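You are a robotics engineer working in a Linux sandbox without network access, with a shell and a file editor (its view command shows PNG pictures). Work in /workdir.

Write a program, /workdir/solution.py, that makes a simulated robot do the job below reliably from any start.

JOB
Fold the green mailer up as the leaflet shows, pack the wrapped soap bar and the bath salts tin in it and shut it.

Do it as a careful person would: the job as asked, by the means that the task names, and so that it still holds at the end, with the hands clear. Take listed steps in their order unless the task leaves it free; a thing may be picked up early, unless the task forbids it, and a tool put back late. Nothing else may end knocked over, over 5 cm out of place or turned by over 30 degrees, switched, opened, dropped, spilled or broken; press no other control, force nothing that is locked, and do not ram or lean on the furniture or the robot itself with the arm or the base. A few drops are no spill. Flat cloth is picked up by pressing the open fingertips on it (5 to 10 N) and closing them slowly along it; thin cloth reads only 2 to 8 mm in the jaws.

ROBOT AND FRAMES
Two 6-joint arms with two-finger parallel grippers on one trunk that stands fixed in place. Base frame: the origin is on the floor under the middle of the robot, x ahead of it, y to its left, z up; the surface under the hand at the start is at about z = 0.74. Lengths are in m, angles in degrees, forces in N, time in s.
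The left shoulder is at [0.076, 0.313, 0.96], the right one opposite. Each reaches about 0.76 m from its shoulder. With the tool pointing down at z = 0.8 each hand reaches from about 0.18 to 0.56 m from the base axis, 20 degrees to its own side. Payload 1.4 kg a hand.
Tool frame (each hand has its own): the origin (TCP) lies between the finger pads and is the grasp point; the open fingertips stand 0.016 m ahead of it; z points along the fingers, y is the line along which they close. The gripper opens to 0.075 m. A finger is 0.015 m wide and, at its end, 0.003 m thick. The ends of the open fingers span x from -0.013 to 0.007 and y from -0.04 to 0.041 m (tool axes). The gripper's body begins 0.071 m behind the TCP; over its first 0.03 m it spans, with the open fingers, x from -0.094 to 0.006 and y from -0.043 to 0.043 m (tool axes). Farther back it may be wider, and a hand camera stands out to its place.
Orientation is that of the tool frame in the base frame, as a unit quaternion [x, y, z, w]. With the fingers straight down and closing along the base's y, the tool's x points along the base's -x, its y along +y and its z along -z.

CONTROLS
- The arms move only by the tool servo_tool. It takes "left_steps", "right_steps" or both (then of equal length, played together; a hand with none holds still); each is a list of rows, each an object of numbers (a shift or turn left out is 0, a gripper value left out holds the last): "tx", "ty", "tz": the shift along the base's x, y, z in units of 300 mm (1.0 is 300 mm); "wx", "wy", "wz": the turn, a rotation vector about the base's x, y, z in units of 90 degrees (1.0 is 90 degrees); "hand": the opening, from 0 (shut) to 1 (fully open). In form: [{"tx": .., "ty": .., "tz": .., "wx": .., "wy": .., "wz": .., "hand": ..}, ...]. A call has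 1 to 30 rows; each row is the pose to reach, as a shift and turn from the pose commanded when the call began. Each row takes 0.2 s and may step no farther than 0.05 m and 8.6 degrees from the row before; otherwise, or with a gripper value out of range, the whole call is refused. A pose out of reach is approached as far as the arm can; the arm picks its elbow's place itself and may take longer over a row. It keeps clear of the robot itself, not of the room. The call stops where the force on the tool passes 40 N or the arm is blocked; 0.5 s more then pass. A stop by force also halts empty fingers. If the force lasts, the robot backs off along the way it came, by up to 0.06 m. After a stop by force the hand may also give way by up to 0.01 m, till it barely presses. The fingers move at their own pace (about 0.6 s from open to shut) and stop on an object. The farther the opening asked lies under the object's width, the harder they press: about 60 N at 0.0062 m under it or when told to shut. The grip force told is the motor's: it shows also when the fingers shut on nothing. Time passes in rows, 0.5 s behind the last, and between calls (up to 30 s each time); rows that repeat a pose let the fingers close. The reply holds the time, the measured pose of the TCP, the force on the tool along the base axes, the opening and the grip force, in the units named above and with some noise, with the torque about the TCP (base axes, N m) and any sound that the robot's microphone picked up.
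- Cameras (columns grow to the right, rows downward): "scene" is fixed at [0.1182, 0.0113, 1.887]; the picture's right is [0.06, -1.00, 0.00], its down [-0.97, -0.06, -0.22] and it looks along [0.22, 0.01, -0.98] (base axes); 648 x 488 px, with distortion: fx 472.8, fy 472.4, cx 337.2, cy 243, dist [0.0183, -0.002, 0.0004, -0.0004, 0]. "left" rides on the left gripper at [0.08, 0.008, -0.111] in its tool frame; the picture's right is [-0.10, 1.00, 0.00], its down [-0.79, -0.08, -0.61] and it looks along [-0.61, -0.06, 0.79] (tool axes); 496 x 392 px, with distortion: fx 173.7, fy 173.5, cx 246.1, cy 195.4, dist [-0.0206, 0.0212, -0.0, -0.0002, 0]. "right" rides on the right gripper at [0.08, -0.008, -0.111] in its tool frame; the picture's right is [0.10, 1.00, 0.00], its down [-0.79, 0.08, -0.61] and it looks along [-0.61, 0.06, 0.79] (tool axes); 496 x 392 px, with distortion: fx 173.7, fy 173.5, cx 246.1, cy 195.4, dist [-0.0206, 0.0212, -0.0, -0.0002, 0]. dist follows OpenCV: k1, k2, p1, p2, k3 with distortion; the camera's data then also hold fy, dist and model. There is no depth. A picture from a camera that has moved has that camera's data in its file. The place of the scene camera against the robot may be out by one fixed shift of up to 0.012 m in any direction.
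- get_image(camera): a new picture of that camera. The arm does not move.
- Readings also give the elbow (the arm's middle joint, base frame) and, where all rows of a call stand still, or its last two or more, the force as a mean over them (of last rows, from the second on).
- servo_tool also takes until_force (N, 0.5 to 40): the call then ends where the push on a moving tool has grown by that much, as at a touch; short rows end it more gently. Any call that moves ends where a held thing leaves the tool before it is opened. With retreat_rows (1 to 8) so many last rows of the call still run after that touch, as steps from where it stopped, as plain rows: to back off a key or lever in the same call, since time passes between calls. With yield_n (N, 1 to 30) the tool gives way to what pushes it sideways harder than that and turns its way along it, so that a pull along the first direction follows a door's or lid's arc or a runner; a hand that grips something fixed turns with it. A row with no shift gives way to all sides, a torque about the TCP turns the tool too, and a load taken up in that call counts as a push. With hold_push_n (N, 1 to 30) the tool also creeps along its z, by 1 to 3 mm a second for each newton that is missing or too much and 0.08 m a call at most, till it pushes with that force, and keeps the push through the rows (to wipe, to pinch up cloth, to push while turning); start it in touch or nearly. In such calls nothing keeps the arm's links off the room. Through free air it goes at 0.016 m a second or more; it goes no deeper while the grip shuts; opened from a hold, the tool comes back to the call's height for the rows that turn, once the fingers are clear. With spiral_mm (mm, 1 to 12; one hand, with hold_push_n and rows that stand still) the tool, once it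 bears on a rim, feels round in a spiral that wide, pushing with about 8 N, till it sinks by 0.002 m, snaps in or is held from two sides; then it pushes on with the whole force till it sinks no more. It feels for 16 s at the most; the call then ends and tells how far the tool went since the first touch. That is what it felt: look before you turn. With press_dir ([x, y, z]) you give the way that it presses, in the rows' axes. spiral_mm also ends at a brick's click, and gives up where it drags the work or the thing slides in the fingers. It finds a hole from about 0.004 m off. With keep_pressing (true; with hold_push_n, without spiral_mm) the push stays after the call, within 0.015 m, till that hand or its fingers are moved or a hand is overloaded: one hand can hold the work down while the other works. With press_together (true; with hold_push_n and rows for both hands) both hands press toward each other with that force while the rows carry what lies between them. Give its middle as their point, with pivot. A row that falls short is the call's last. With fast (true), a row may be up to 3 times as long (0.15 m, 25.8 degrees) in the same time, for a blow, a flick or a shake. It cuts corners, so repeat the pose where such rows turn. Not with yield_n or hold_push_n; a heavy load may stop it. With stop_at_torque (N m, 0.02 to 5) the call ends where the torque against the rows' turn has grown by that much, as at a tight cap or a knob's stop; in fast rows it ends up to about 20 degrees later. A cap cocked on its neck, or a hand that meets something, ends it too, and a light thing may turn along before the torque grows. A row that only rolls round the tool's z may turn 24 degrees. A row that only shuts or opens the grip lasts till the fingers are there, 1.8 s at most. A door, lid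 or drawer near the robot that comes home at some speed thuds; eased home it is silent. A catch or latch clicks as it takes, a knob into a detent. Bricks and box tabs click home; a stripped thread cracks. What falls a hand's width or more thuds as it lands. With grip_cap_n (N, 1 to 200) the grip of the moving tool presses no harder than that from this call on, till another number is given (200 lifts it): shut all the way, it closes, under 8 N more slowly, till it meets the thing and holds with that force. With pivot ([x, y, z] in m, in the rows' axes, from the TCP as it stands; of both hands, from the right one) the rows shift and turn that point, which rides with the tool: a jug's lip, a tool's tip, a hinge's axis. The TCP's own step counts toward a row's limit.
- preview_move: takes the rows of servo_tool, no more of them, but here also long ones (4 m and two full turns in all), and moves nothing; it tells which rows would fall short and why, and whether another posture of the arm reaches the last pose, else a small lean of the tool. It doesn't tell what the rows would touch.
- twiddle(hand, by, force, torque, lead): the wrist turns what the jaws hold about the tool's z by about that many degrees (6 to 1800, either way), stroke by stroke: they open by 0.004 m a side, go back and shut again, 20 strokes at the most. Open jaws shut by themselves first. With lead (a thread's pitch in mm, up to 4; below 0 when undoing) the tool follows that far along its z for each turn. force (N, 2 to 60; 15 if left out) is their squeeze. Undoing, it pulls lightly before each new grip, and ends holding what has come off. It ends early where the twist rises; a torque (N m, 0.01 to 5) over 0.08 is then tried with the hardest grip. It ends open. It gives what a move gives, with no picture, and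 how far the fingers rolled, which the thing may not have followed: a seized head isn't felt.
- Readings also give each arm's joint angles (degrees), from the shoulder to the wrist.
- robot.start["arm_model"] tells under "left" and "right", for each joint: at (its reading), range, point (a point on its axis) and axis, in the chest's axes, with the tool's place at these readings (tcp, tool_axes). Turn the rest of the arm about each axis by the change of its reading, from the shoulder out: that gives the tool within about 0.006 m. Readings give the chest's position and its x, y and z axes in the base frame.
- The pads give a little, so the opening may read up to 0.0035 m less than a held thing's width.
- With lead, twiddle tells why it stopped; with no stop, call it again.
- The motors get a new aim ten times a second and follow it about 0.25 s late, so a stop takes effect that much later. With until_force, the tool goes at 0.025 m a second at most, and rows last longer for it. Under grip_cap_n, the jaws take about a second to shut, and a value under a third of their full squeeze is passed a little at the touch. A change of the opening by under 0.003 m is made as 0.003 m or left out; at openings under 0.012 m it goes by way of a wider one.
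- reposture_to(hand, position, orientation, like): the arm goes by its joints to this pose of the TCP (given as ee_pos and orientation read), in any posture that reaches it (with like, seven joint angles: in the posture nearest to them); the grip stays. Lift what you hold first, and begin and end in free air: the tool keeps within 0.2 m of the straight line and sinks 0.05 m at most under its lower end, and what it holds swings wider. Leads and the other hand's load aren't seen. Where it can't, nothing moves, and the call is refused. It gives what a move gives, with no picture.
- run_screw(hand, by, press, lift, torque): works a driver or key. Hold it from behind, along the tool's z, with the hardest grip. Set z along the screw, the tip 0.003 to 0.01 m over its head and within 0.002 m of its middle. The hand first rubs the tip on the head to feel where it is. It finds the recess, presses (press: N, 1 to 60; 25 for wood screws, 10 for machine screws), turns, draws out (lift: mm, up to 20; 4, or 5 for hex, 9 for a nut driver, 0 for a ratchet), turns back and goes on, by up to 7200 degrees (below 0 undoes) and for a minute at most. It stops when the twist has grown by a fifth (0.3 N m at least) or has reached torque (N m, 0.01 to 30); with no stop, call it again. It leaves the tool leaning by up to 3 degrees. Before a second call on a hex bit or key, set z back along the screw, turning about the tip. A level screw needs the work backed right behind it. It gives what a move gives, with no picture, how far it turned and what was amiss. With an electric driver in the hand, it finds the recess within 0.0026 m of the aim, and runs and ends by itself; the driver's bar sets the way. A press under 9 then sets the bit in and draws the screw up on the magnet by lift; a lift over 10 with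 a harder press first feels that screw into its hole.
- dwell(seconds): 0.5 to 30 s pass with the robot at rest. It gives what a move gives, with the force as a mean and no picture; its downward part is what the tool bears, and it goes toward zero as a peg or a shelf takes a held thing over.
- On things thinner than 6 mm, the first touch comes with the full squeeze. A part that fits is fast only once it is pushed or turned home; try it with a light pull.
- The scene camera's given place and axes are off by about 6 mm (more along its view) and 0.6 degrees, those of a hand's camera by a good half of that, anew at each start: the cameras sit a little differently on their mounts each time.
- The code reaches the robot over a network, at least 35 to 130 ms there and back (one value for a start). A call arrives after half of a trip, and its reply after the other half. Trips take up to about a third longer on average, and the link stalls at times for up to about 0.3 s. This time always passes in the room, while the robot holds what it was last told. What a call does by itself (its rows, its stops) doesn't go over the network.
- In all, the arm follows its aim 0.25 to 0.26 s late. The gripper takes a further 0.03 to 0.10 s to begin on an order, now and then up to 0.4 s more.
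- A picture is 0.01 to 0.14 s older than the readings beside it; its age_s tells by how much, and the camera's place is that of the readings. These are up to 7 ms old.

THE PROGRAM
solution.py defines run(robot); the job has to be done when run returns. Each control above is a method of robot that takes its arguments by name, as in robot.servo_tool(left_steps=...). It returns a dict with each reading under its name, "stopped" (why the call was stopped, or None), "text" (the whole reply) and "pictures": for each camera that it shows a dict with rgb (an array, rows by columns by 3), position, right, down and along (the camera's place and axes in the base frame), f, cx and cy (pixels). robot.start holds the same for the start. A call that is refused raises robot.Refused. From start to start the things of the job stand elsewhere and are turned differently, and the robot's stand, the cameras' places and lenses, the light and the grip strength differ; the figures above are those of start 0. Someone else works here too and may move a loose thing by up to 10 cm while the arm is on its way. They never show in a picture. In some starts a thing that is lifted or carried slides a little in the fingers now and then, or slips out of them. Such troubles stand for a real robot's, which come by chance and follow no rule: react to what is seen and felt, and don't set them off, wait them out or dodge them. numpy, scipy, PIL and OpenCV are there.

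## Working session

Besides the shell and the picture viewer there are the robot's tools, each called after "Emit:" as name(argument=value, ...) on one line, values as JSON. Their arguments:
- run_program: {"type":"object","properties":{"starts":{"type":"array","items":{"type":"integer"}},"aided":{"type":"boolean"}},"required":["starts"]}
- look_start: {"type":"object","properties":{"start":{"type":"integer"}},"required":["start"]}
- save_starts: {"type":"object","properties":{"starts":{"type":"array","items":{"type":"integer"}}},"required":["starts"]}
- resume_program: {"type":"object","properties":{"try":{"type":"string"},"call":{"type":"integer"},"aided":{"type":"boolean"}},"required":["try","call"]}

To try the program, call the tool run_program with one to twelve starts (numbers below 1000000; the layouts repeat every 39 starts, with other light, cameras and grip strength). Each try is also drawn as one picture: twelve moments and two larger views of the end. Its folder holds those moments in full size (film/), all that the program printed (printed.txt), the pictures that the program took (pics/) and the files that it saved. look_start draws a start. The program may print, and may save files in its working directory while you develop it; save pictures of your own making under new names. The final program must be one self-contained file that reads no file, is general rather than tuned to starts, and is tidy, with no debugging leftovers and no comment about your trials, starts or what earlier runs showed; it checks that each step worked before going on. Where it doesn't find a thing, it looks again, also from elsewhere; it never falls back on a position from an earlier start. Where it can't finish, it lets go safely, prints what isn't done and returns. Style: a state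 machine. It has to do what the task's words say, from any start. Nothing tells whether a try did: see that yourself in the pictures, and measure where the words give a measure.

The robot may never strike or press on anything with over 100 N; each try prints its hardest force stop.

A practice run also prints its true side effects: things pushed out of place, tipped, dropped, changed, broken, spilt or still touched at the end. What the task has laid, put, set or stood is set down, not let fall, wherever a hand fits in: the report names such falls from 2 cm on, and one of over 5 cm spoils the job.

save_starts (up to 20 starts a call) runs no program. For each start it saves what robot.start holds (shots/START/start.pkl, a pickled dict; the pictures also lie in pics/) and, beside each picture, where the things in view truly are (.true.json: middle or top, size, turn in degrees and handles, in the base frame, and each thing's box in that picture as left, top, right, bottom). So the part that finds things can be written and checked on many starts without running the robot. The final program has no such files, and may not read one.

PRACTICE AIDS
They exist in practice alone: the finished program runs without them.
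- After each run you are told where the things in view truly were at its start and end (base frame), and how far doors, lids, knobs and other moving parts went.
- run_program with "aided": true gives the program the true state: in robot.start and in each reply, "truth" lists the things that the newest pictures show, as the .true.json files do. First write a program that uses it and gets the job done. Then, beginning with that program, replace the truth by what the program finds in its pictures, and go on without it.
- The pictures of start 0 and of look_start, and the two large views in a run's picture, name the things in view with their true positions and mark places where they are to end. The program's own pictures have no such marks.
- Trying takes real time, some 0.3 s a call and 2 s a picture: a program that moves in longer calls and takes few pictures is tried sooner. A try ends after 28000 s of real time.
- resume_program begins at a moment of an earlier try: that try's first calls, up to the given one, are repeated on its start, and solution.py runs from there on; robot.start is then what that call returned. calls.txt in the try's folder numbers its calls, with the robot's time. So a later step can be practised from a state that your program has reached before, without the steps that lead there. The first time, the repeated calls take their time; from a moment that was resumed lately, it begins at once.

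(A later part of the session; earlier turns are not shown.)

View /workdir/tmp/sheet0.png

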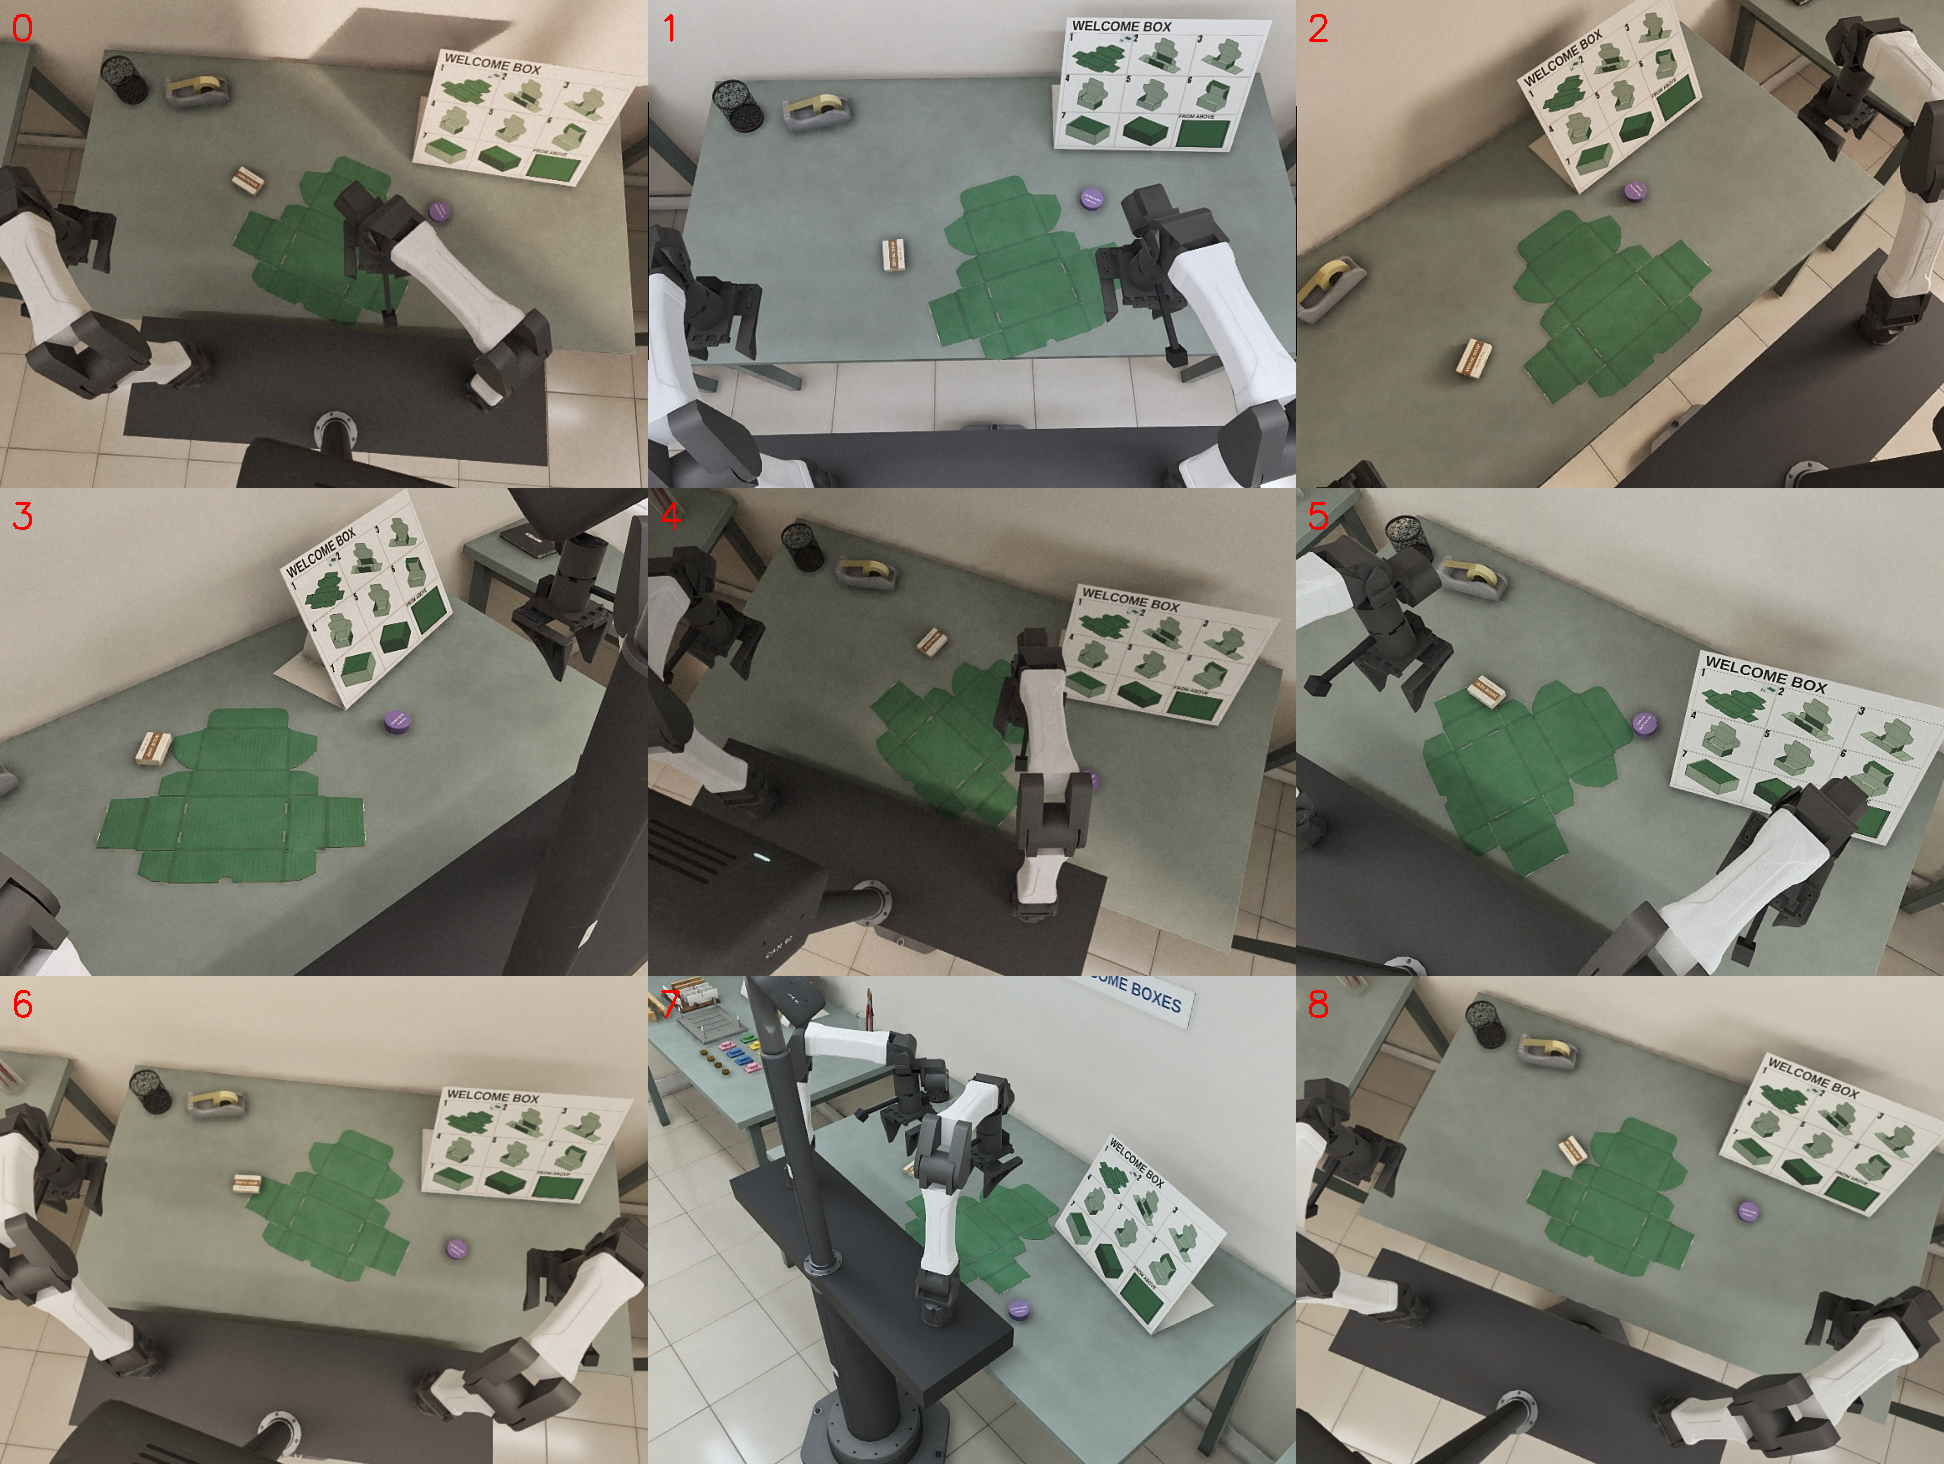

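View /workdir/tmp/leaf.png

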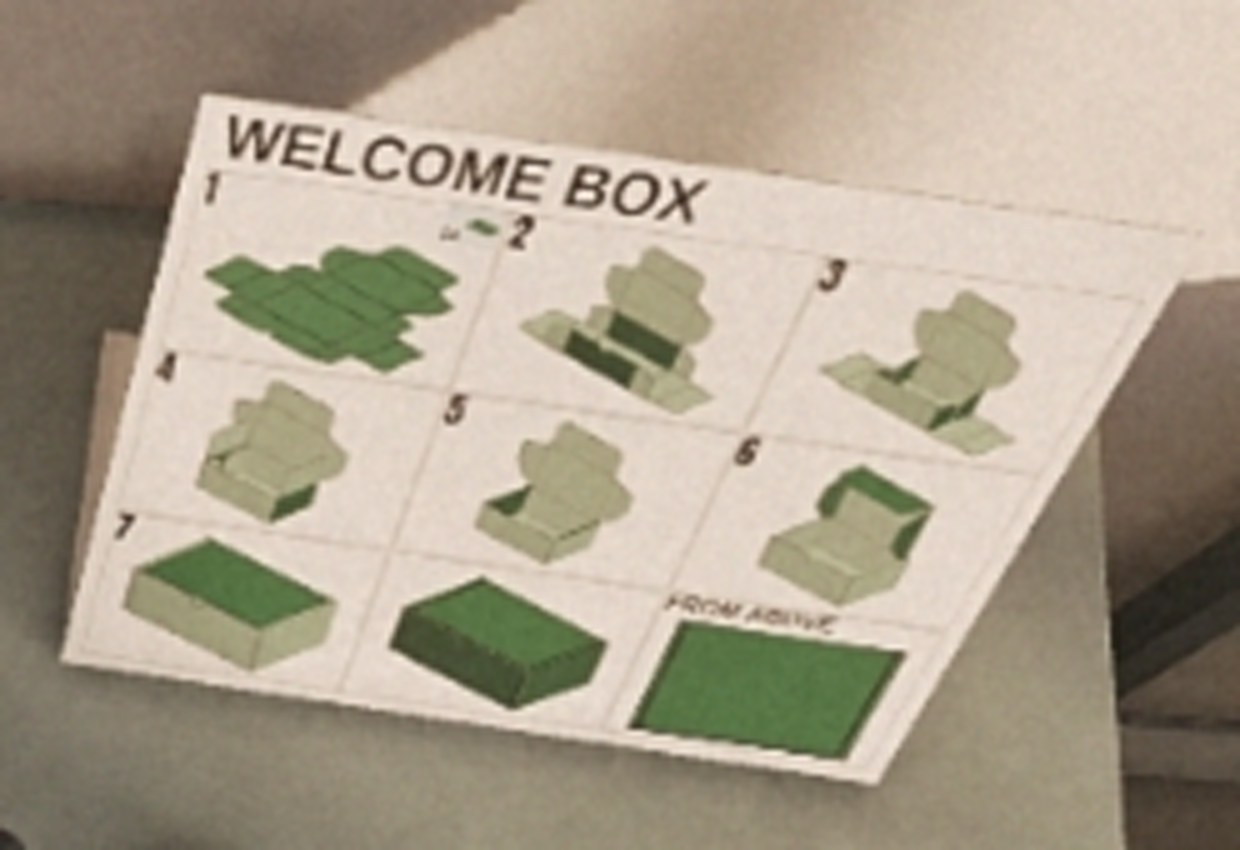

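View /workdir/tmp/sheet1.png

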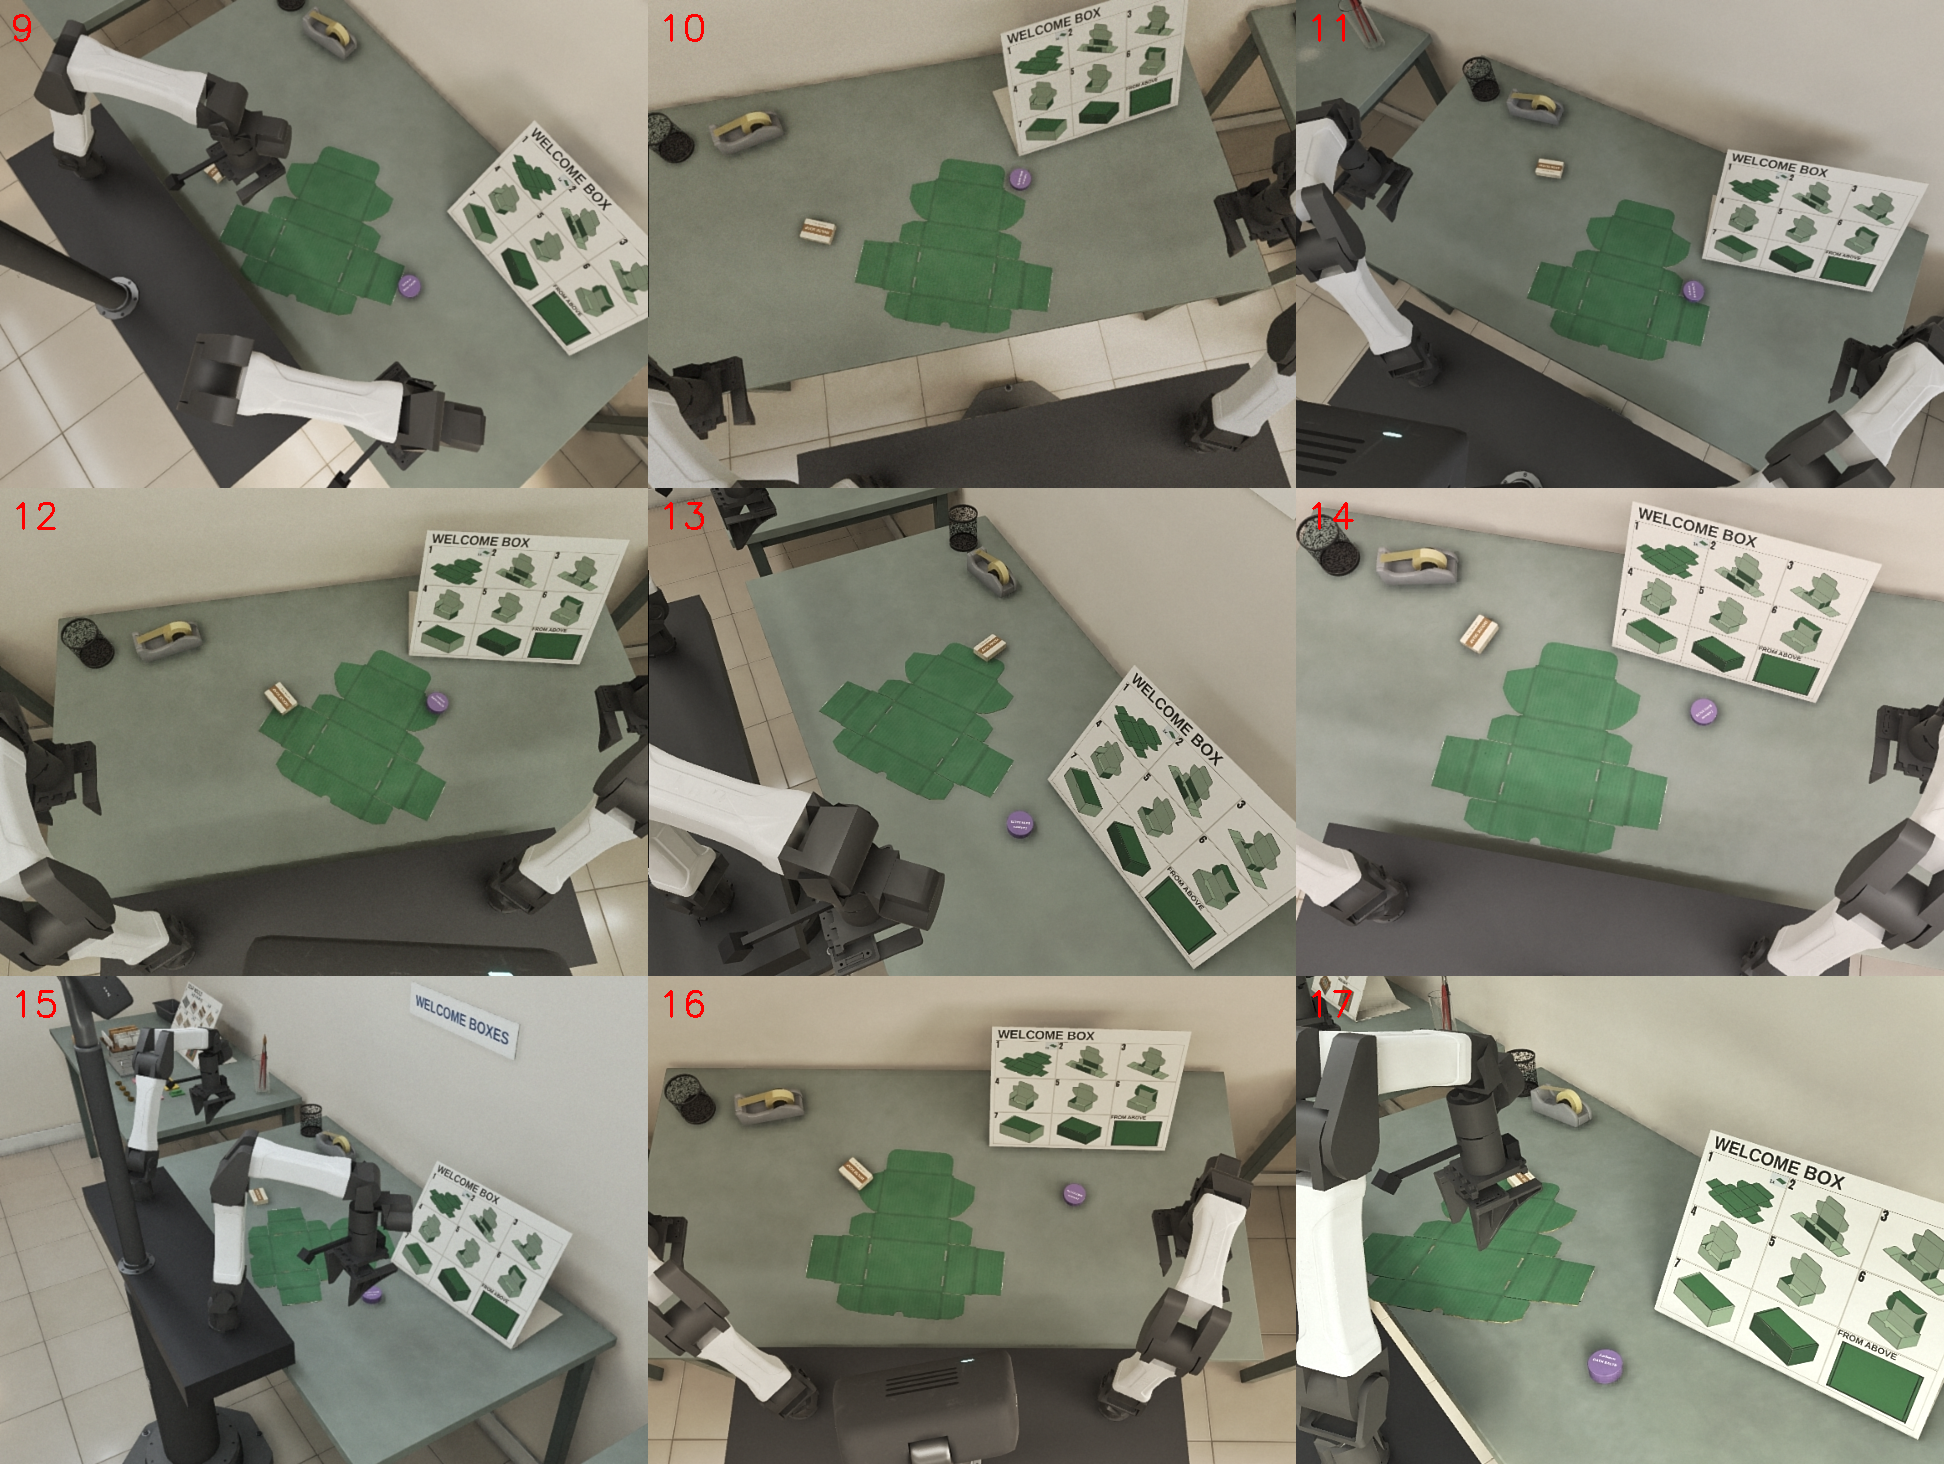

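```bash
cd /workdir; cat > tmp/tr.py <<'E'
import json,pickle,numpy as np
def truth(s):
    T={}
    for c in ['scene','left','right']:
        for t in json.load(open(f'shots/{s}/pics/000_{c}.true.json'))['things']:
            T.setdefault(t['name'],t)
    return T
if __name__=='__main__':
  for s in range(39):
    T=truth(s); d=pickle.load(open(f'shots/{s}/start.pkl','rb'))
    m=T['green mailer']; so=T.get('wrapped soap bar',{}); ti=T.get('bath salts tin',{})
    p=d['pictures']['scene']
    print(s,m['centre'],m['size'],m['yaw'],'soap',so.get('centre'),so.get('size'),so.get('yaw'),'tin',ti.get('centre'),ti.get('size'),'cam',np.round(p['position'],2),p['f'],p['rgb'].shape[:2])
  names=set()
  for s in range(39): names|=set(truth(s))
  print(names)
E
python3 tmp/tr.py
```

```text
0 [0.327, 0.065, 0.741] [0.181, 0.112, 0.002] -111.0 soap [0.525, 0.264, 0.749] [0.07, 0.046, 0.018] 61.0 tin [0.477, -0.225, 0.749] [0.051, 0.051, 0.018] cam [0.12 0.01 1.89] 472.8 (488, 648)
1 [0.448, -0.08, 0.741] [0.181, 0.112, 0.002] -72.0 soap [0.537, 0.22, 0.749] [0.07, 0.046, 0.018] 6.0 tin [0.666, -0.229, 0.749] [0.051, 0.051, 0.018] cam [0.11 0.02 1.84] 533.0 (488, 648)
2 [0.414, 0.029, 0.741] [0.181, 0.112, 0.002] -89.0 soap [0.535, 0.315, 0.749] [0.07, 0.046, 0.018] -58.0 tin [0.626, -0.187, 0.749] [0.051, 0.051, 0.018] cam [0.12 0.24 1.83] 535.3 (488, 648)
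3 [0.494, 0.036, 0.741] [0.181, 0.112, 0.002] -128.0 soap [0.726, 0.067, 0.749] [0.07, 0.046, 0.018] 136.0 tin [0.502, -0.336, 0.749] [0.051, 0.051, 0.018] cam [-0.15  0.32  1.62] 657.8 (488, 648)
4 [0.322, -0.005, 0.741] [0.181, 0.112, 0.002] -114.0 soap [0.584, 0.132, 0.749] [0.07, 0.046, 0.018] 160.0 tin [0.369, -0.355, 0.749] [0.051, 0.051, 0.018] cam [ 0.06 -0.21  1.87] 479.2 (488, 648)
5 [0.339, 0.135, 0.741] [0.181, 0.112, 0.002] -120.0 soap [0.478, 0.261, 0.751] [0.07, 0.046, 0.018] 83.0 tin [0.578, -0.073, 0.749] [0.051, 0.051, 0.018] cam [ 0.09 -0.33  1.78] 564.6 (488, 648)
6 [0.448, -0.031, 0.741] [0.181, 0.112, 0.002] -109.0 soap [0.534, 0.195, 0.75] [0.07, 0.046, 0.018] -87.0 tin [0.418, -0.371, 0.749] [0.051, 0.051, 0.018] cam [ 0.09 -0.1   1.87] 451.3 (488, 648)
7 [0.335, -0.051, 0.741] [0.181, 0.112, 0.002] -94.0 soap [0.412, 0.268, 0.749] [0.07, 0.046, 0.018] 13.0 tin [0.269, -0.34, 0.749] [0.051, 0.051, 0.018] cam [-0.47 -1.07  1.99] 671.3 (488, 648)
8 [0.437, -0.01, 0.741] [0.181, 0.112, 0.002] -93.0 soap [0.572, 0.149, 0.749] [0.07, 0.046, 0.018] -123.0 tin [0.582, -0.338, 0.749] [0.051, 0.051, 0.018] cam [ 0.21 -0.16  1.89] 455.7 (488, 648)
9 [0.339, -0.139, 0.741] [0.181, 0.112, 0.002] -60.0 soap [0.299, 0.179, 0.749] [0.07, 0.046, 0.018] 10.0 tin [0.466, -0.346, 0.749] [0.051, 0.051, 0.018] cam [ 0.18 -0.44  1.82] 479.4 (488, 648)
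10 [0.469, 0.094, 0.741] [0.181, 0.112, 0.002] -110.0 soap [0.628, 0.383, 0.749] [0.07, 0.046, 0.018] 66.0 tin [0.666, -0.1, 0.749] [0.051, 0.051, 0.018] cam [0.19 0.07 1.87] 513.8 (488, 648)
11 [0.4, 0.035, 0.741] [0.181, 0.112, 0.002] -79.0 soap [0.655, 0.381, 0.749] [0.07, 0.046, 0.018] -73.0 tin [0.506, -0.118, 0.75] [0.051, 0.051, 0.018] cam [ 0.1  -0.16  1.84] 479.4 (488, 648)
12 [0.404, -0.074, 0.741] [0.181, 0.112, 0.002] -128.0 soap [0.568, 0.067, 0.751] [0.07, 0.046, 0.018] 30.0 tin [0.5, -0.297, 0.751] [0.051, 0.051, 0.018] cam [0.06 0.01 1.83] 495.7 (488, 648)
13 [0.477, -0.067, 0.741] [0.181, 0.112, 0.002] -56.0 soap [0.738, 0.087, 0.75] [0.07, 0.046, 0.018] -159.0 tin [0.581, -0.357, 0.749] [0.051, 0.051, 0.018] cam [ 0.31 -0.74  1.7 ] 543.0 (488, 648)
14 [0.315, 0.108, 0.741] [0.181, 0.112, 0.002] -91.0 soap [0.588, 0.313, 0.749] [0.07, 0.046, 0.018] 159.0 tin [0.5, -0.159, 0.749] [0.051, 0.051, 0.018] cam [ 0.12 -0.1   1.83] 593.9 (488, 648)
15 [0.369, -0.01, 0.741] [0.181, 0.112, 0.002] -110.0 soap [0.403, 0.287, 0.749] [0.07, 0.046, 0.018] -102.0 tin [0.455, -0.285, 0.749] [0.051, 0.051, 0.018] cam [-0.27 -1.36  1.87] 671.3 (488, 648)
16 [0.368, 0.127, 0.741] [0.181, 0.112, 0.002] -95.0 soap [0.587, 0.254, 0.751] [0.07, 0.046, 0.018] 46.0 tin [0.537, -0.257, 0.749] [0.051, 0.051, 0.018] cam [-0.07 -0.05  2.19] 671.3 (488, 648)
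17 [0.36, 0.052, 0.741] [0.181, 0.112, 0.002] -53.0 soap [0.572, 0.207, 0.751] [0.07, 0.046, 0.018] 84.0 tin [0.404, -0.291, 0.749] [0.051, 0.051, 0.018] cam [ 0.02 -0.83  1.51] 669.5 (488, 648)
18 [0.409, 0.067, 0.741] [0.181, 0.112, 0.002] -116.0 soap [0.622, 0.148, 0.75] [0.07, 0.046, 0.018] -145.0 tin [0.495, -0.351, 0.749] [0.051, 0.051, 0.018] cam [0.32 0.22 1.84] 507.4 (488, 648)
19 [0.264, 0.1, 0.741] [0.181, 0.112, 0.002] -78.0 soap [0.597, 0.202, 0.749] [0.07, 0.046, 0.018] 145.0 tin [0.433, -0.178, 0.749] [0.051, 0.051, 0.018] cam [ 0.09 -0.19  1.84] 528.6 (488, 648)
20 [0.387, 0.005, 0.741] [0.181, 0.112, 0.002] -104.0 soap [0.604, 0.157, 0.749] [0.07, 0.046, 0.018] 38.0 tin [0.572, -0.371, 0.749] [0.051, 0.051, 0.018] cam [0.21 0.34 2.17] 671.3 (488, 648)
21 [0.468, 0.078, 0.741] [0.181, 0.112, 0.002] -105.0 soap [0.634, 0.203, 0.749] [0.07, 0.046, 0.018] -14.0 tin [0.556, -0.197, 0.749] [0.051, 0.051, 0.018] cam [ 0.21 -0.27  1.72] 593.3 (488, 648)
22 [0.401, -0.072, 0.741] [0.181, 0.112, 0.002] -126.0 soap [0.466, 0.11, 0.751] [0.07, 0.046, 0.018] -22.0 tin [0.467, -0.299, 0.75] [0.051, 0.051, 0.018] cam [0.15 0.04 1.89] 518.2 (488, 648)
23 [0.386, 0.018, 0.741] [0.181, 0.112, 0.002] -56.0 soap [0.417, 0.292, 0.749] [0.07, 0.046, 0.018] 95.0 tin [0.485, -0.245, 0.749] [0.051, 0.051, 0.018] cam [-0.03 -0.1   2.05] 671.3 (488, 648)
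24 [0.445, 0.117, 0.741] [0.181, 0.112, 0.002] -77.0 soap [0.507, 0.372, 0.749] [0.07, 0.046, 0.018] 172.0 tin [0.608, -0.143, 0.749] [0.051, 0.051, 0.018] cam [-0.05 -0.51  1.64] 475.2 (488, 648)
25 [0.399, -0.019, 0.741] [0.181, 0.112, 0.002] -70.0 soap [0.592, 0.227, 0.749] [0.07, 0.046, 0.018] 13.0 tin [0.544, -0.242, 0.749] [0.051, 0.051, 0.018] cam [0.19 0.13 2.19] 671.3 (488, 648)
26 [0.391, -0.011, 0.741] [0.181, 0.112, 0.002] 45.0 soap [0.526, 0.312, 0.749] [0.07, 0.046, 0.018] -106.0 tin [0.466, -0.251, 0.749] [0.051, 0.051, 0.018] cam [ 0.14 -0.24  1.83] 549.2 (488, 648)
27 [0.319, -0.024, 0.741] [0.181, 0.112, 0.002] -103.0 soap [0.546, 0.152, 0.749] [0.07, 0.046, 0.018] 128.0 tin [0.487, -0.415, 0.749] [0.051, 0.051, 0.018] cam [ 0.15 -0.09  1.87] 499.0 (488, 648)
28 [0.338, 0.06, 0.741] [0.181, 0.112, 0.002] -121.0 soap [0.524, 0.141, 0.749] [0.07, 0.046, 0.018] 94.0 tin [0.45, -0.258, 0.749] [0.051, 0.051, 0.018] cam [-0.1  -0.26  2.04] 671.3 (488, 648)
29 [0.392, 0.043, 0.741] [0.181, 0.112, 0.002] -63.0 soap [0.487, 0.28, 0.75] [0.07, 0.046, 0.018] -118.0 tin [0.524, -0.18, 0.749] [0.051, 0.051, 0.018] cam [-0.1  -1.07  1.54] 671.3 (488, 648)
30 [0.374, 0.081, 0.741] [0.181, 0.112, 0.002] -72.0 soap [0.504, 0.126, 0.751] [0.07, 0.046, 0.018] 71.0 tin [0.493, -0.295, 0.749] [0.051, 0.051, 0.018] cam [ 0.05 -0.16  1.77] 605.0 (488, 648)
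31 [0.464, 0.068, 0.741] [0.181, 0.112, 0.002] -102.0 soap [0.444, 0.356, 0.749] [0.07, 0.046, 0.018] -80.0 tin [0.59, -0.28, 0.749] [0.051, 0.051, 0.018] cam [ 0.26 -0.06  1.87] 479.7 (488, 648)
32 [0.354, -0.027, 0.741] [0.181, 0.112, 0.002] -125.0 soap [0.513, 0.226, 0.749] [0.07, 0.046, 0.018] 108.0 tin [0.522, -0.232, 0.751] [0.051, 0.051, 0.018] cam [0.31 0.2  1.85] 501.1 (488, 648)
33 [0.356, -0.064, 0.741] [0.181, 0.112, 0.002] -97.0 soap [0.706, -0.015, 0.749] [0.07, 0.046, 0.018] -44.0 tin [0.427, -0.374, 0.749] [0.051, 0.051, 0.018] cam [ 0.16 -0.12  1.85] 473.8 (488, 648)
34 [0.423, -0.085, 0.741] [0.181, 0.112, 0.002] -62.0 soap [0.552, 0.221, 0.749] [0.07, 0.046, 0.018] -58.0 tin [0.557, -0.287, 0.75] [0.051, 0.051, 0.018] cam [ 0.23 -0.68  1.69] 600.1 (488, 648)
35 [0.295, 0.081, 0.741] [0.181, 0.112, 0.002] -107.0 soap [0.428, 0.263, 0.749] [0.07, 0.046, 0.018] -96.0 tin [0.536, -0.212, 0.749] [0.051, 0.051, 0.018] cam [ 0.13 -0.01  1.89] 499.2 (488, 648)
36 [0.323, -0.104, 0.741] [0.181, 0.112, 0.002] -109.0 soap [0.538, 0.234, 0.749] [0.07, 0.046, 0.018] 141.0 tin [0.377, -0.318, 0.749] [0.051, 0.051, 0.018] cam [ 0.13 -0.06  1.82] 493.6 (488, 648)
37 [0.328, 0.162, 0.741] [0.181, 0.112, 0.002] -67.0 soap [0.417, 0.331, 0.751] [0.07, 0.046, 0.018] 1.0 tin [0.39, -0.189, 0.749] [0.051, 0.051, 0.018] cam [0.05 0.01 1.73] 665.3 (488, 648)
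38 [0.313, 0.039, 0.741] [0.181, 0.112, 0.002] -108.0 soap [0.397, 0.351, 0.749] [0.07, 0.046, 0.018] 117.0 tin [0.505, -0.201, 0.749] [0.051, 0.051, 0.018] cam [ 0.1  -0.55  1.72] 544.4 (488, 648)
{'green mailer lid', 'pen pot', 'green mailer inside', 'green mailer left back ear', 'green mailer tuck flap', 'green mailer right back ear', 'green mailer left wall top', 'green mailer right lid wing', 'green mailer', 'green mailer left inner wall', 'green mailer back wall', 'green mailer right wall top', 'green mailer right front ear', 'green mailer front wall', 'wrapped soap bar', 'green mailer right outer wall', 'green mailer right inner wall', 'green mailer left lid wing', 'bath salts tin', 'green mailer left outer wall', 'leaflet', 'green mailer left front ear'}
```

View /workdir/tmp/sheet2.png

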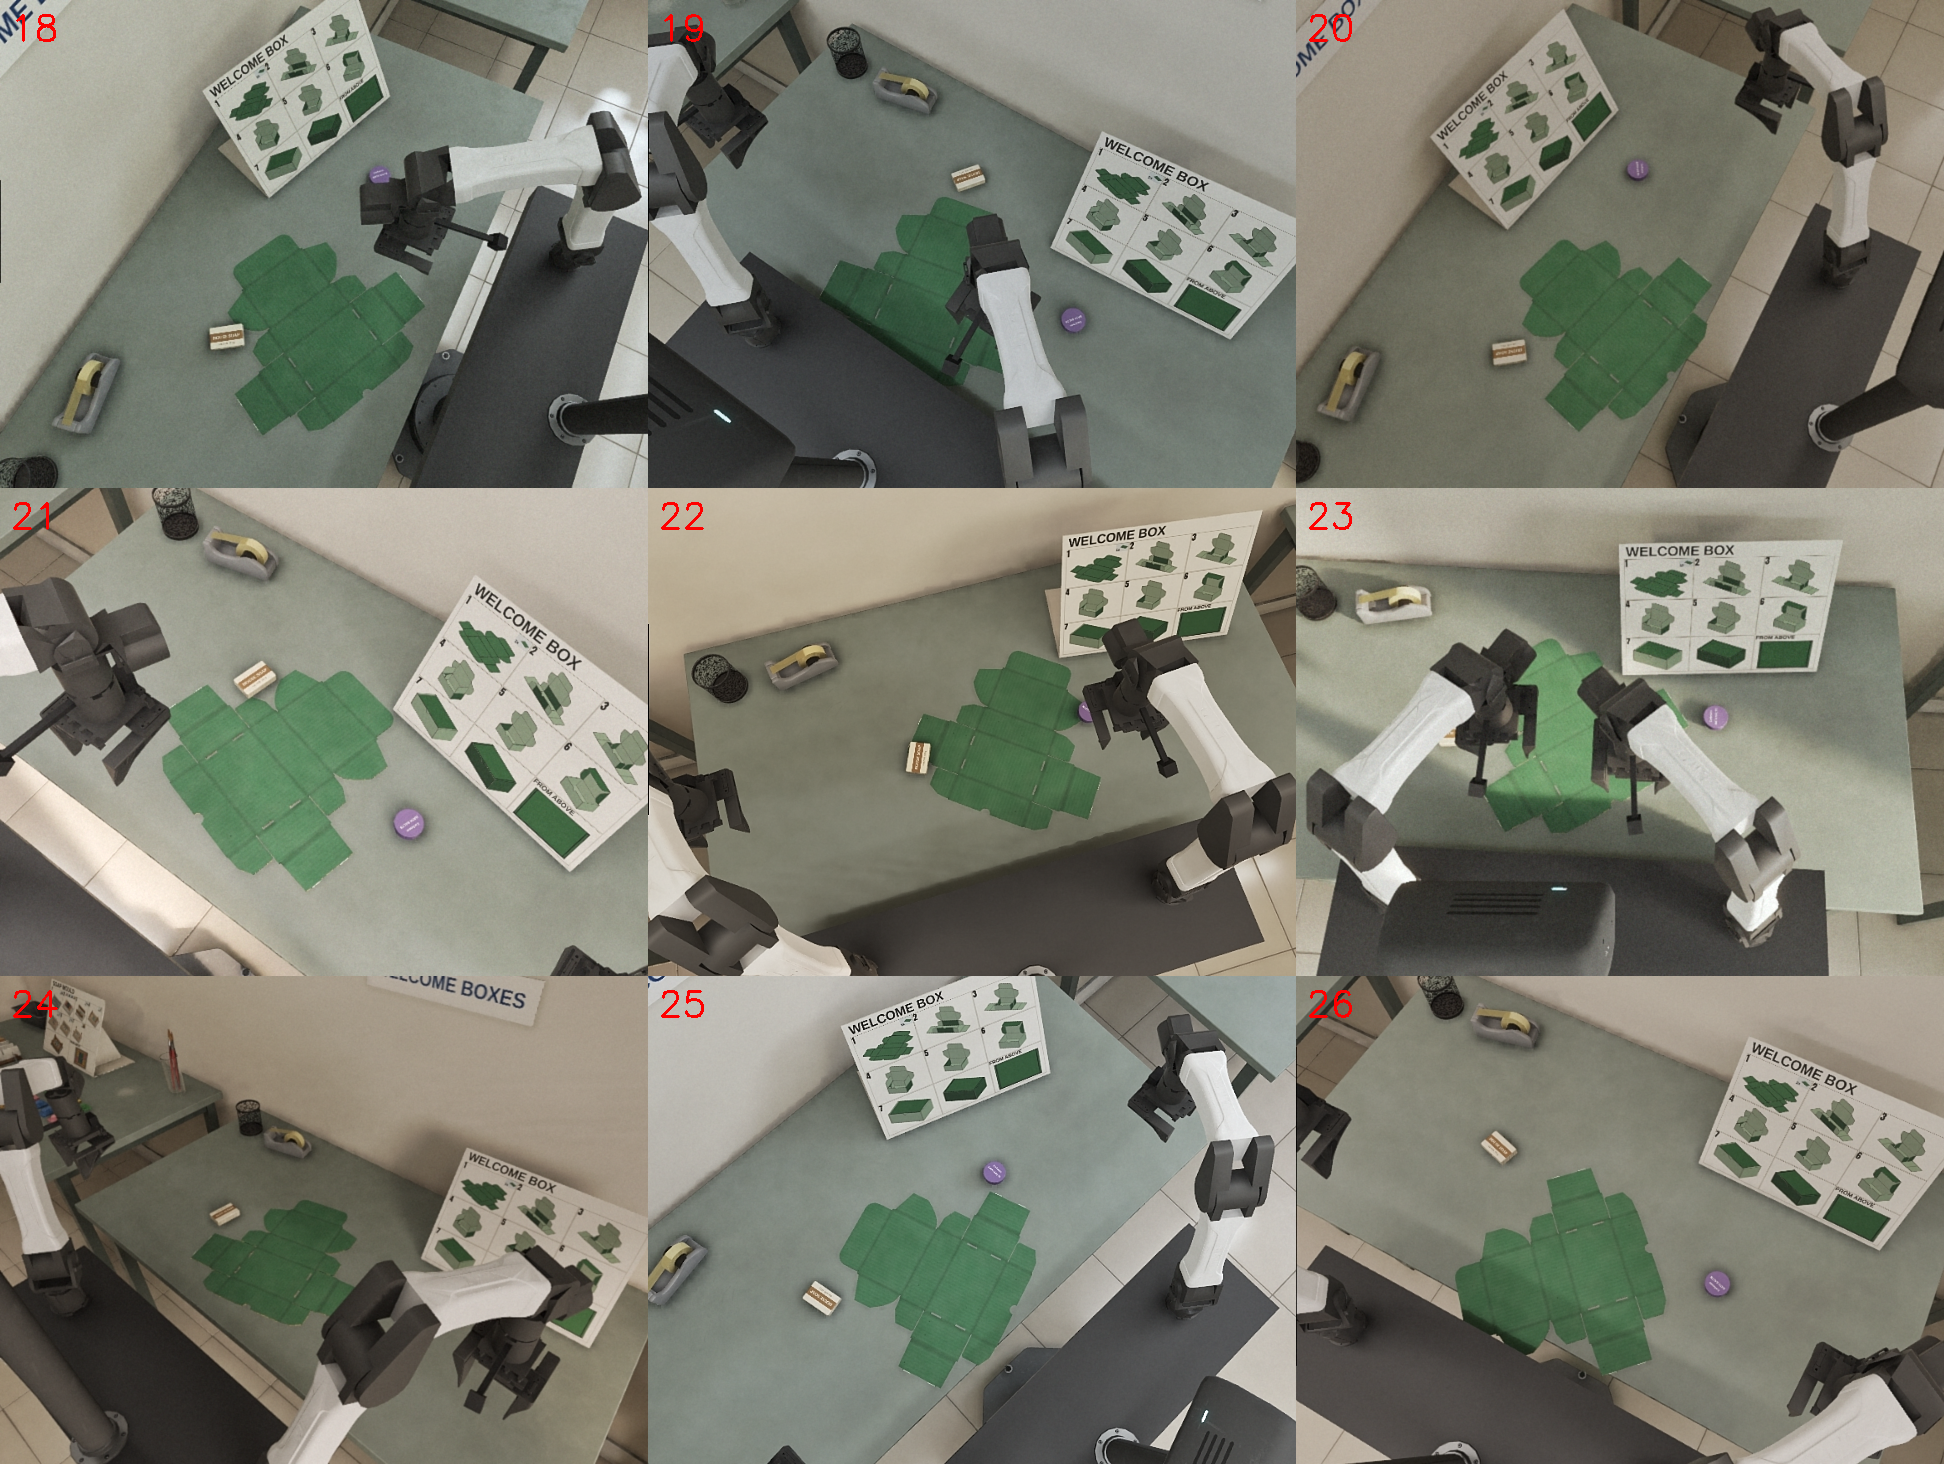

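```bash
cd /workdir; cat > tmp/geo.py <<'E'
import sys; sys.path.insert(0,'tmp')
from tr import *
from collections import defaultdict
acc=defaultdict(list)
for s in range(39):
    T=truth(s); m=T['green mailer']; c=np.array(m['centre'])
    a=np.radians(m['yaw']); 
    ex=np.array([np.cos(a),np.sin(a),0]); ey=np.array([-np.sin(a),np.cos(a),0]); R=np.array([ex,ey,[0,0,1]])
    for n,t in T.items():
        if n.startswith('green mailer '):
            for k in ['centre','pivot','top']:
                if k in t: acc[n,k].append(R@(np.array(t[k])-c))
            if 'handles' in t: acc[n,'handle'].append(R@(np.array(t['handles'][0])-c))
            if 'axis' in t: acc[n,'axis'].append(R@np.array(t['axis'])/1000)
            if 'now' in t: acc[n,'now'].append(np.array([t['now'],*t['shut_open']])/1000)
for k in sorted(acc): print(k,np.round(np.mean(acc[k],0)*1000,1),np.round(np.std(acc[k],0)*1000,1),len(acc[k]))
for s in range(39):
    T=truth(s)
    print(s,[ {k:v for k,v in T[n].items() if k in('centre','size','yaw')} for n in ['leaflet','pen pot'] if n in T])
E
python3 tmp/geo.py
```

```text
('green mailer back wall', 'axis') [1. 0. 0.] [0. 0. 0.] 19
('green mailer back wall', 'centre') [-0.1 87.1  0. ] [0.5 0.5 0. ] 19
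('green mailer back wall', 'now') [ 0. 90.  0.] [0. 0. 0.] 19
('green mailer back wall', 'pivot') [-0. 56.  0.] [0.4 0.5 0. ] 19
('green mailer front wall', 'axis') [-1. -0.  0.] [0. 0. 0.] 19
('green mailer front wall', 'centre') [  0.1 -86.6   0. ] [0.6 0.5 0. ] 19
('green mailer front wall', 'now') [ 0. 90.  0.] [0. 0. 0.] 19
('green mailer front wall', 'pivot') [  0. -56.   0.] [0.4 0.5 0. ] 19
('green mailer inside', 'top') [0.1 4.  1. ] [0.4 0.4 0. ] 39
('green mailer left back ear', 'axis') [-0.  1.  0.] [0. 0. 0.] 21
('green mailer left back ear', 'centre') [-113.3   85.4    0. ] [0.5 0.7 0. ] 21
('green mailer left back ear', 'handle') [-132.5   81.5    0. ] [0.5 0.8 0. ] 21
('green mailer left back ear', 'now') [ 0. 90.  0.] [0. 0. 0.] 21
('green mailer left back ear', 'pivot') [-88.5  87.5   0. ] [0.5 0.6 0. ] 21
('green mailer left front ear', 'axis') [-0.  1.  0.] [0. 0. 0.] 27
('green mailer left front ear', 'centre') [-113.   -85.7    0. ] [0.5 0.7 0. ] 27
('green mailer left front ear', 'handle') [-132.2  -81.8    0. ] [0.6 0.7 0. ] 27
('green mailer left front ear', 'now') [ 0. 90.  0.] [0. 0. 0.] 27
('green mailer left front ear', 'pivot') [-88.1 -87.7   0. ] [0.6 0.6 0. ] 27
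('green mailer left inner wall', 'axis') [-0.  1.  0.] [0. 0. 0.] 26
('green mailer left inner wall', 'centre') [-188.1   -0.3    0. ] [0.4 0.9 0. ] 26
('green mailer left inner wall', 'handle') [-211.    -0.3    0. ] [0.4 0.9 0. ] 26
('green mailer left inner wall', 'now') [ 0. 90.  0.] [0. 0. 0.] 26
('green mailer left inner wall', 'pivot') [-157.6   -0.3    0. ] [0.4 0.8 0. ] 26
('green mailer left lid wing', 'axis') [-0.  1.  0.] [0. 0. 0.] 9
('green mailer left lid wing', 'centre') [-105.9  174.2    0. ] [1.1 0.9 0. ] 9
('green mailer left lid wing', 'handle') [-128.7  185.4    0. ] [1.2 0.7 0. ] 9
('green mailer left lid wing', 'now') [ 0. 90.  0.] [0. 0. 0.] 9
('green mailer left lid wing', 'pivot') [-82.6 172.    0. ] [1.1 0.6 0. ] 9
('green mailer left outer wall', 'axis') [-0.  1.  0.] [0. 0. 0.] 24
('green mailer left outer wall', 'centre') [-121.9   -0.3    0. ] [0.4 0.6 0. ] 24
('green mailer left outer wall', 'now') [ 0. 90.  0.] [0. 0. 0.] 24
('green mailer left outer wall', 'pivot') [-90.8  -0.2   0. ] [0.3 0.6 0. ] 24
('green mailer left wall top', 'axis') [-0.  1.  0.] [0. 0. 0.] 23
('green mailer left wall top', 'centre') [-155.5   -0.2    0. ] [0.3 0.7 0. ] 23
('green mailer left wall top', 'now') [ 0. 90.  0.] [0. 0. 0.] 23
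('green mailer left wall top', 'pivot') [-152.7   -0.2    0. ] [0.5 0.8 0. ] 23
('green mailer lid', 'axis') [1. 0. 0.] [0. 0. 0.] 14
('green mailer lid', 'centre') [ -0.2 172.9   0. ] [0.9 0.4 0. ] 14
('green mailer lid', 'now') [ 0. 90.  0.] [0. 0. 0.] 14
('green mailer lid', 'pivot') [ -0.3 118.    0. ] [0.7 0.5 0. ] 14
('green mailer right back ear', 'axis') [ 0. -1.  0.] [0. 0. 0.] 20
('green mailer right back ear', 'centre') [113.3  85.4   0. ] [0.5 0.8 0. ] 20
('green mailer right back ear', 'handle') [132.5  81.5   0. ] [0.5 1.  0. ] 20
('green mailer right back ear', 'now') [ 0. 90.  0.] [0. 0. 0.] 20
('green mailer right back ear', 'pivot') [88.4 87.6  0. ] [0.5 0.7 0. ] 20
('green mailer right front ear', 'axis') [ 0. -1.  0.] [0. 0. 0.] 23
('green mailer right front ear', 'centre') [113.3 -85.2   0. ] [0.6 0.8 0. ] 23
('green mailer right front ear', 'handle') [132.5 -81.2   0. ] [0.5 0.8 0. ] 23
('green mailer right front ear', 'now') [ 0. 90.  0.] [0. 0. 0.] 23
('green mailer right front ear', 'pivot') [ 88.5 -87.4   0. ] [0.6 0.7 0. ] 23
('green mailer right inner wall', 'axis') [ 0. -1.  0.] [0. 0. 0.] 31
('green mailer right inner wall', 'centre') [1.881e+02 1.000e-01 0.000e+00] [0.4 1.  0. ] 31
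('green mailer right inner wall', 'handle') [2.11e+02 2.00e-01 0.00e+00] [0.4 1.2 0. ] 31
('green mailer right inner wall', 'now') [ 0. 90.  0.] [0. 0. 0.] 31
('green mailer right inner wall', 'pivot') [157.6   0.2   0. ] [0.5 0.9 0. ] 31
('green mailer right lid wing', 'axis') [-0. -1.  0.] [0. 0. 0.] 15
('green mailer right lid wing', 'centre') [105.9 173.9   0. ] [0.8 0.8 0. ] 15
('green mailer right lid wing', 'handle') [128.5 185.3   0. ] [0.8 0.9 0. ] 15
('green mailer right lid wing', 'now') [ 0. 90.  0.] [0. 0. 0.] 15
('green mailer right lid wing', 'pivot') [ 82.6 171.9   0. ] [0.8 0.7 0. ] 15
('green mailer right outer wall', 'axis') [ 0. -1.  0.] [0. 0. 0.] 22
('green mailer right outer wall', 'centre') [122.   0.   0.] [0.3 0.9 0. ] 22
('green mailer right outer wall', 'now') [ 0. 90.  0.] [0. 0. 0.] 22
('green mailer right outer wall', 'pivot') [90.8  0.1  0. ] [0.3 0.7 0. ] 22
('green mailer right wall top', 'axis') [ 0. -1.  0.] [0. 0. 0.] 27
('green mailer right wall top', 'centre') [155.3   0.2   0. ] [0.4 0.9 0. ] 27
('green mailer right wall top', 'now') [ 0. 90.  0.] [0. 0. 0.] 27
('green mailer right wall top', 'pivot') [152.8   0.2   0. ] [0.4 0.9 0. ] 27
('green mailer tuck flap', 'axis') [ 1. -0.  0.] [0. 0. 0.] 7
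('green mailer tuck flap', 'centre') [  0.5 255.5   0. ] [1.3 0.3 0. ] 7
('green mailer tuck flap', 'handle') [  0.6 275.8   0. ] [1.4 0.4 0. ] 7
('green mailer tuck flap', 'now') [ 0. 90.  0.] [0. 0. 0.] 7
('green mailer tuck flap', 'pivot') [  0.7 227.3   0. ] [1.2 0.3 0. ] 7
0 []
1 []
2 []
3 []
4 []
5 [{'centre': [0.626, -0.365, 0.873], 'size': [0.42, 0.193, 0.265], 'yaw': -77.0}]
6 [{'centre': [0.76, 0.5, 0.789], 'size': [0.08, 0.08, 0.098], 'yaw': -90.0}]
7 []
8 []
9 []
10 []
11 [{'centre': [0.745, -0.281, 0.873], 'size': [0.42, 0.193, 0.265], 'yaw': -75.0}]
12 [{'centre': [0.69, -0.486, 0.873], 'size': [0.42, 0.193, 0.265], 'yaw': -102.0}]
13 []
14 [{'centre': [0.68, -0.176, 0.873], 'size': [0.42, 0.193, 0.265], 'yaw': -97.0}]
15 []
16 []
17 []
18 []
19 []
20 []
21 []
22 []
23 []
24 []
25 []
26 []
27 []
28 []
29 []
30 []
31 []
32 []
33 []
34 []
35 [{'centre': [0.727, -0.295, 0.873], 'size': [0.42, 0.193, 0.265], 'yaw': -87.0}]
36 []
37 []
38 [{'centre': [0.692, -0.324, 0.873], 'size': [0.42, 0.193, 0.265], 'yaw': -88.0}]
```

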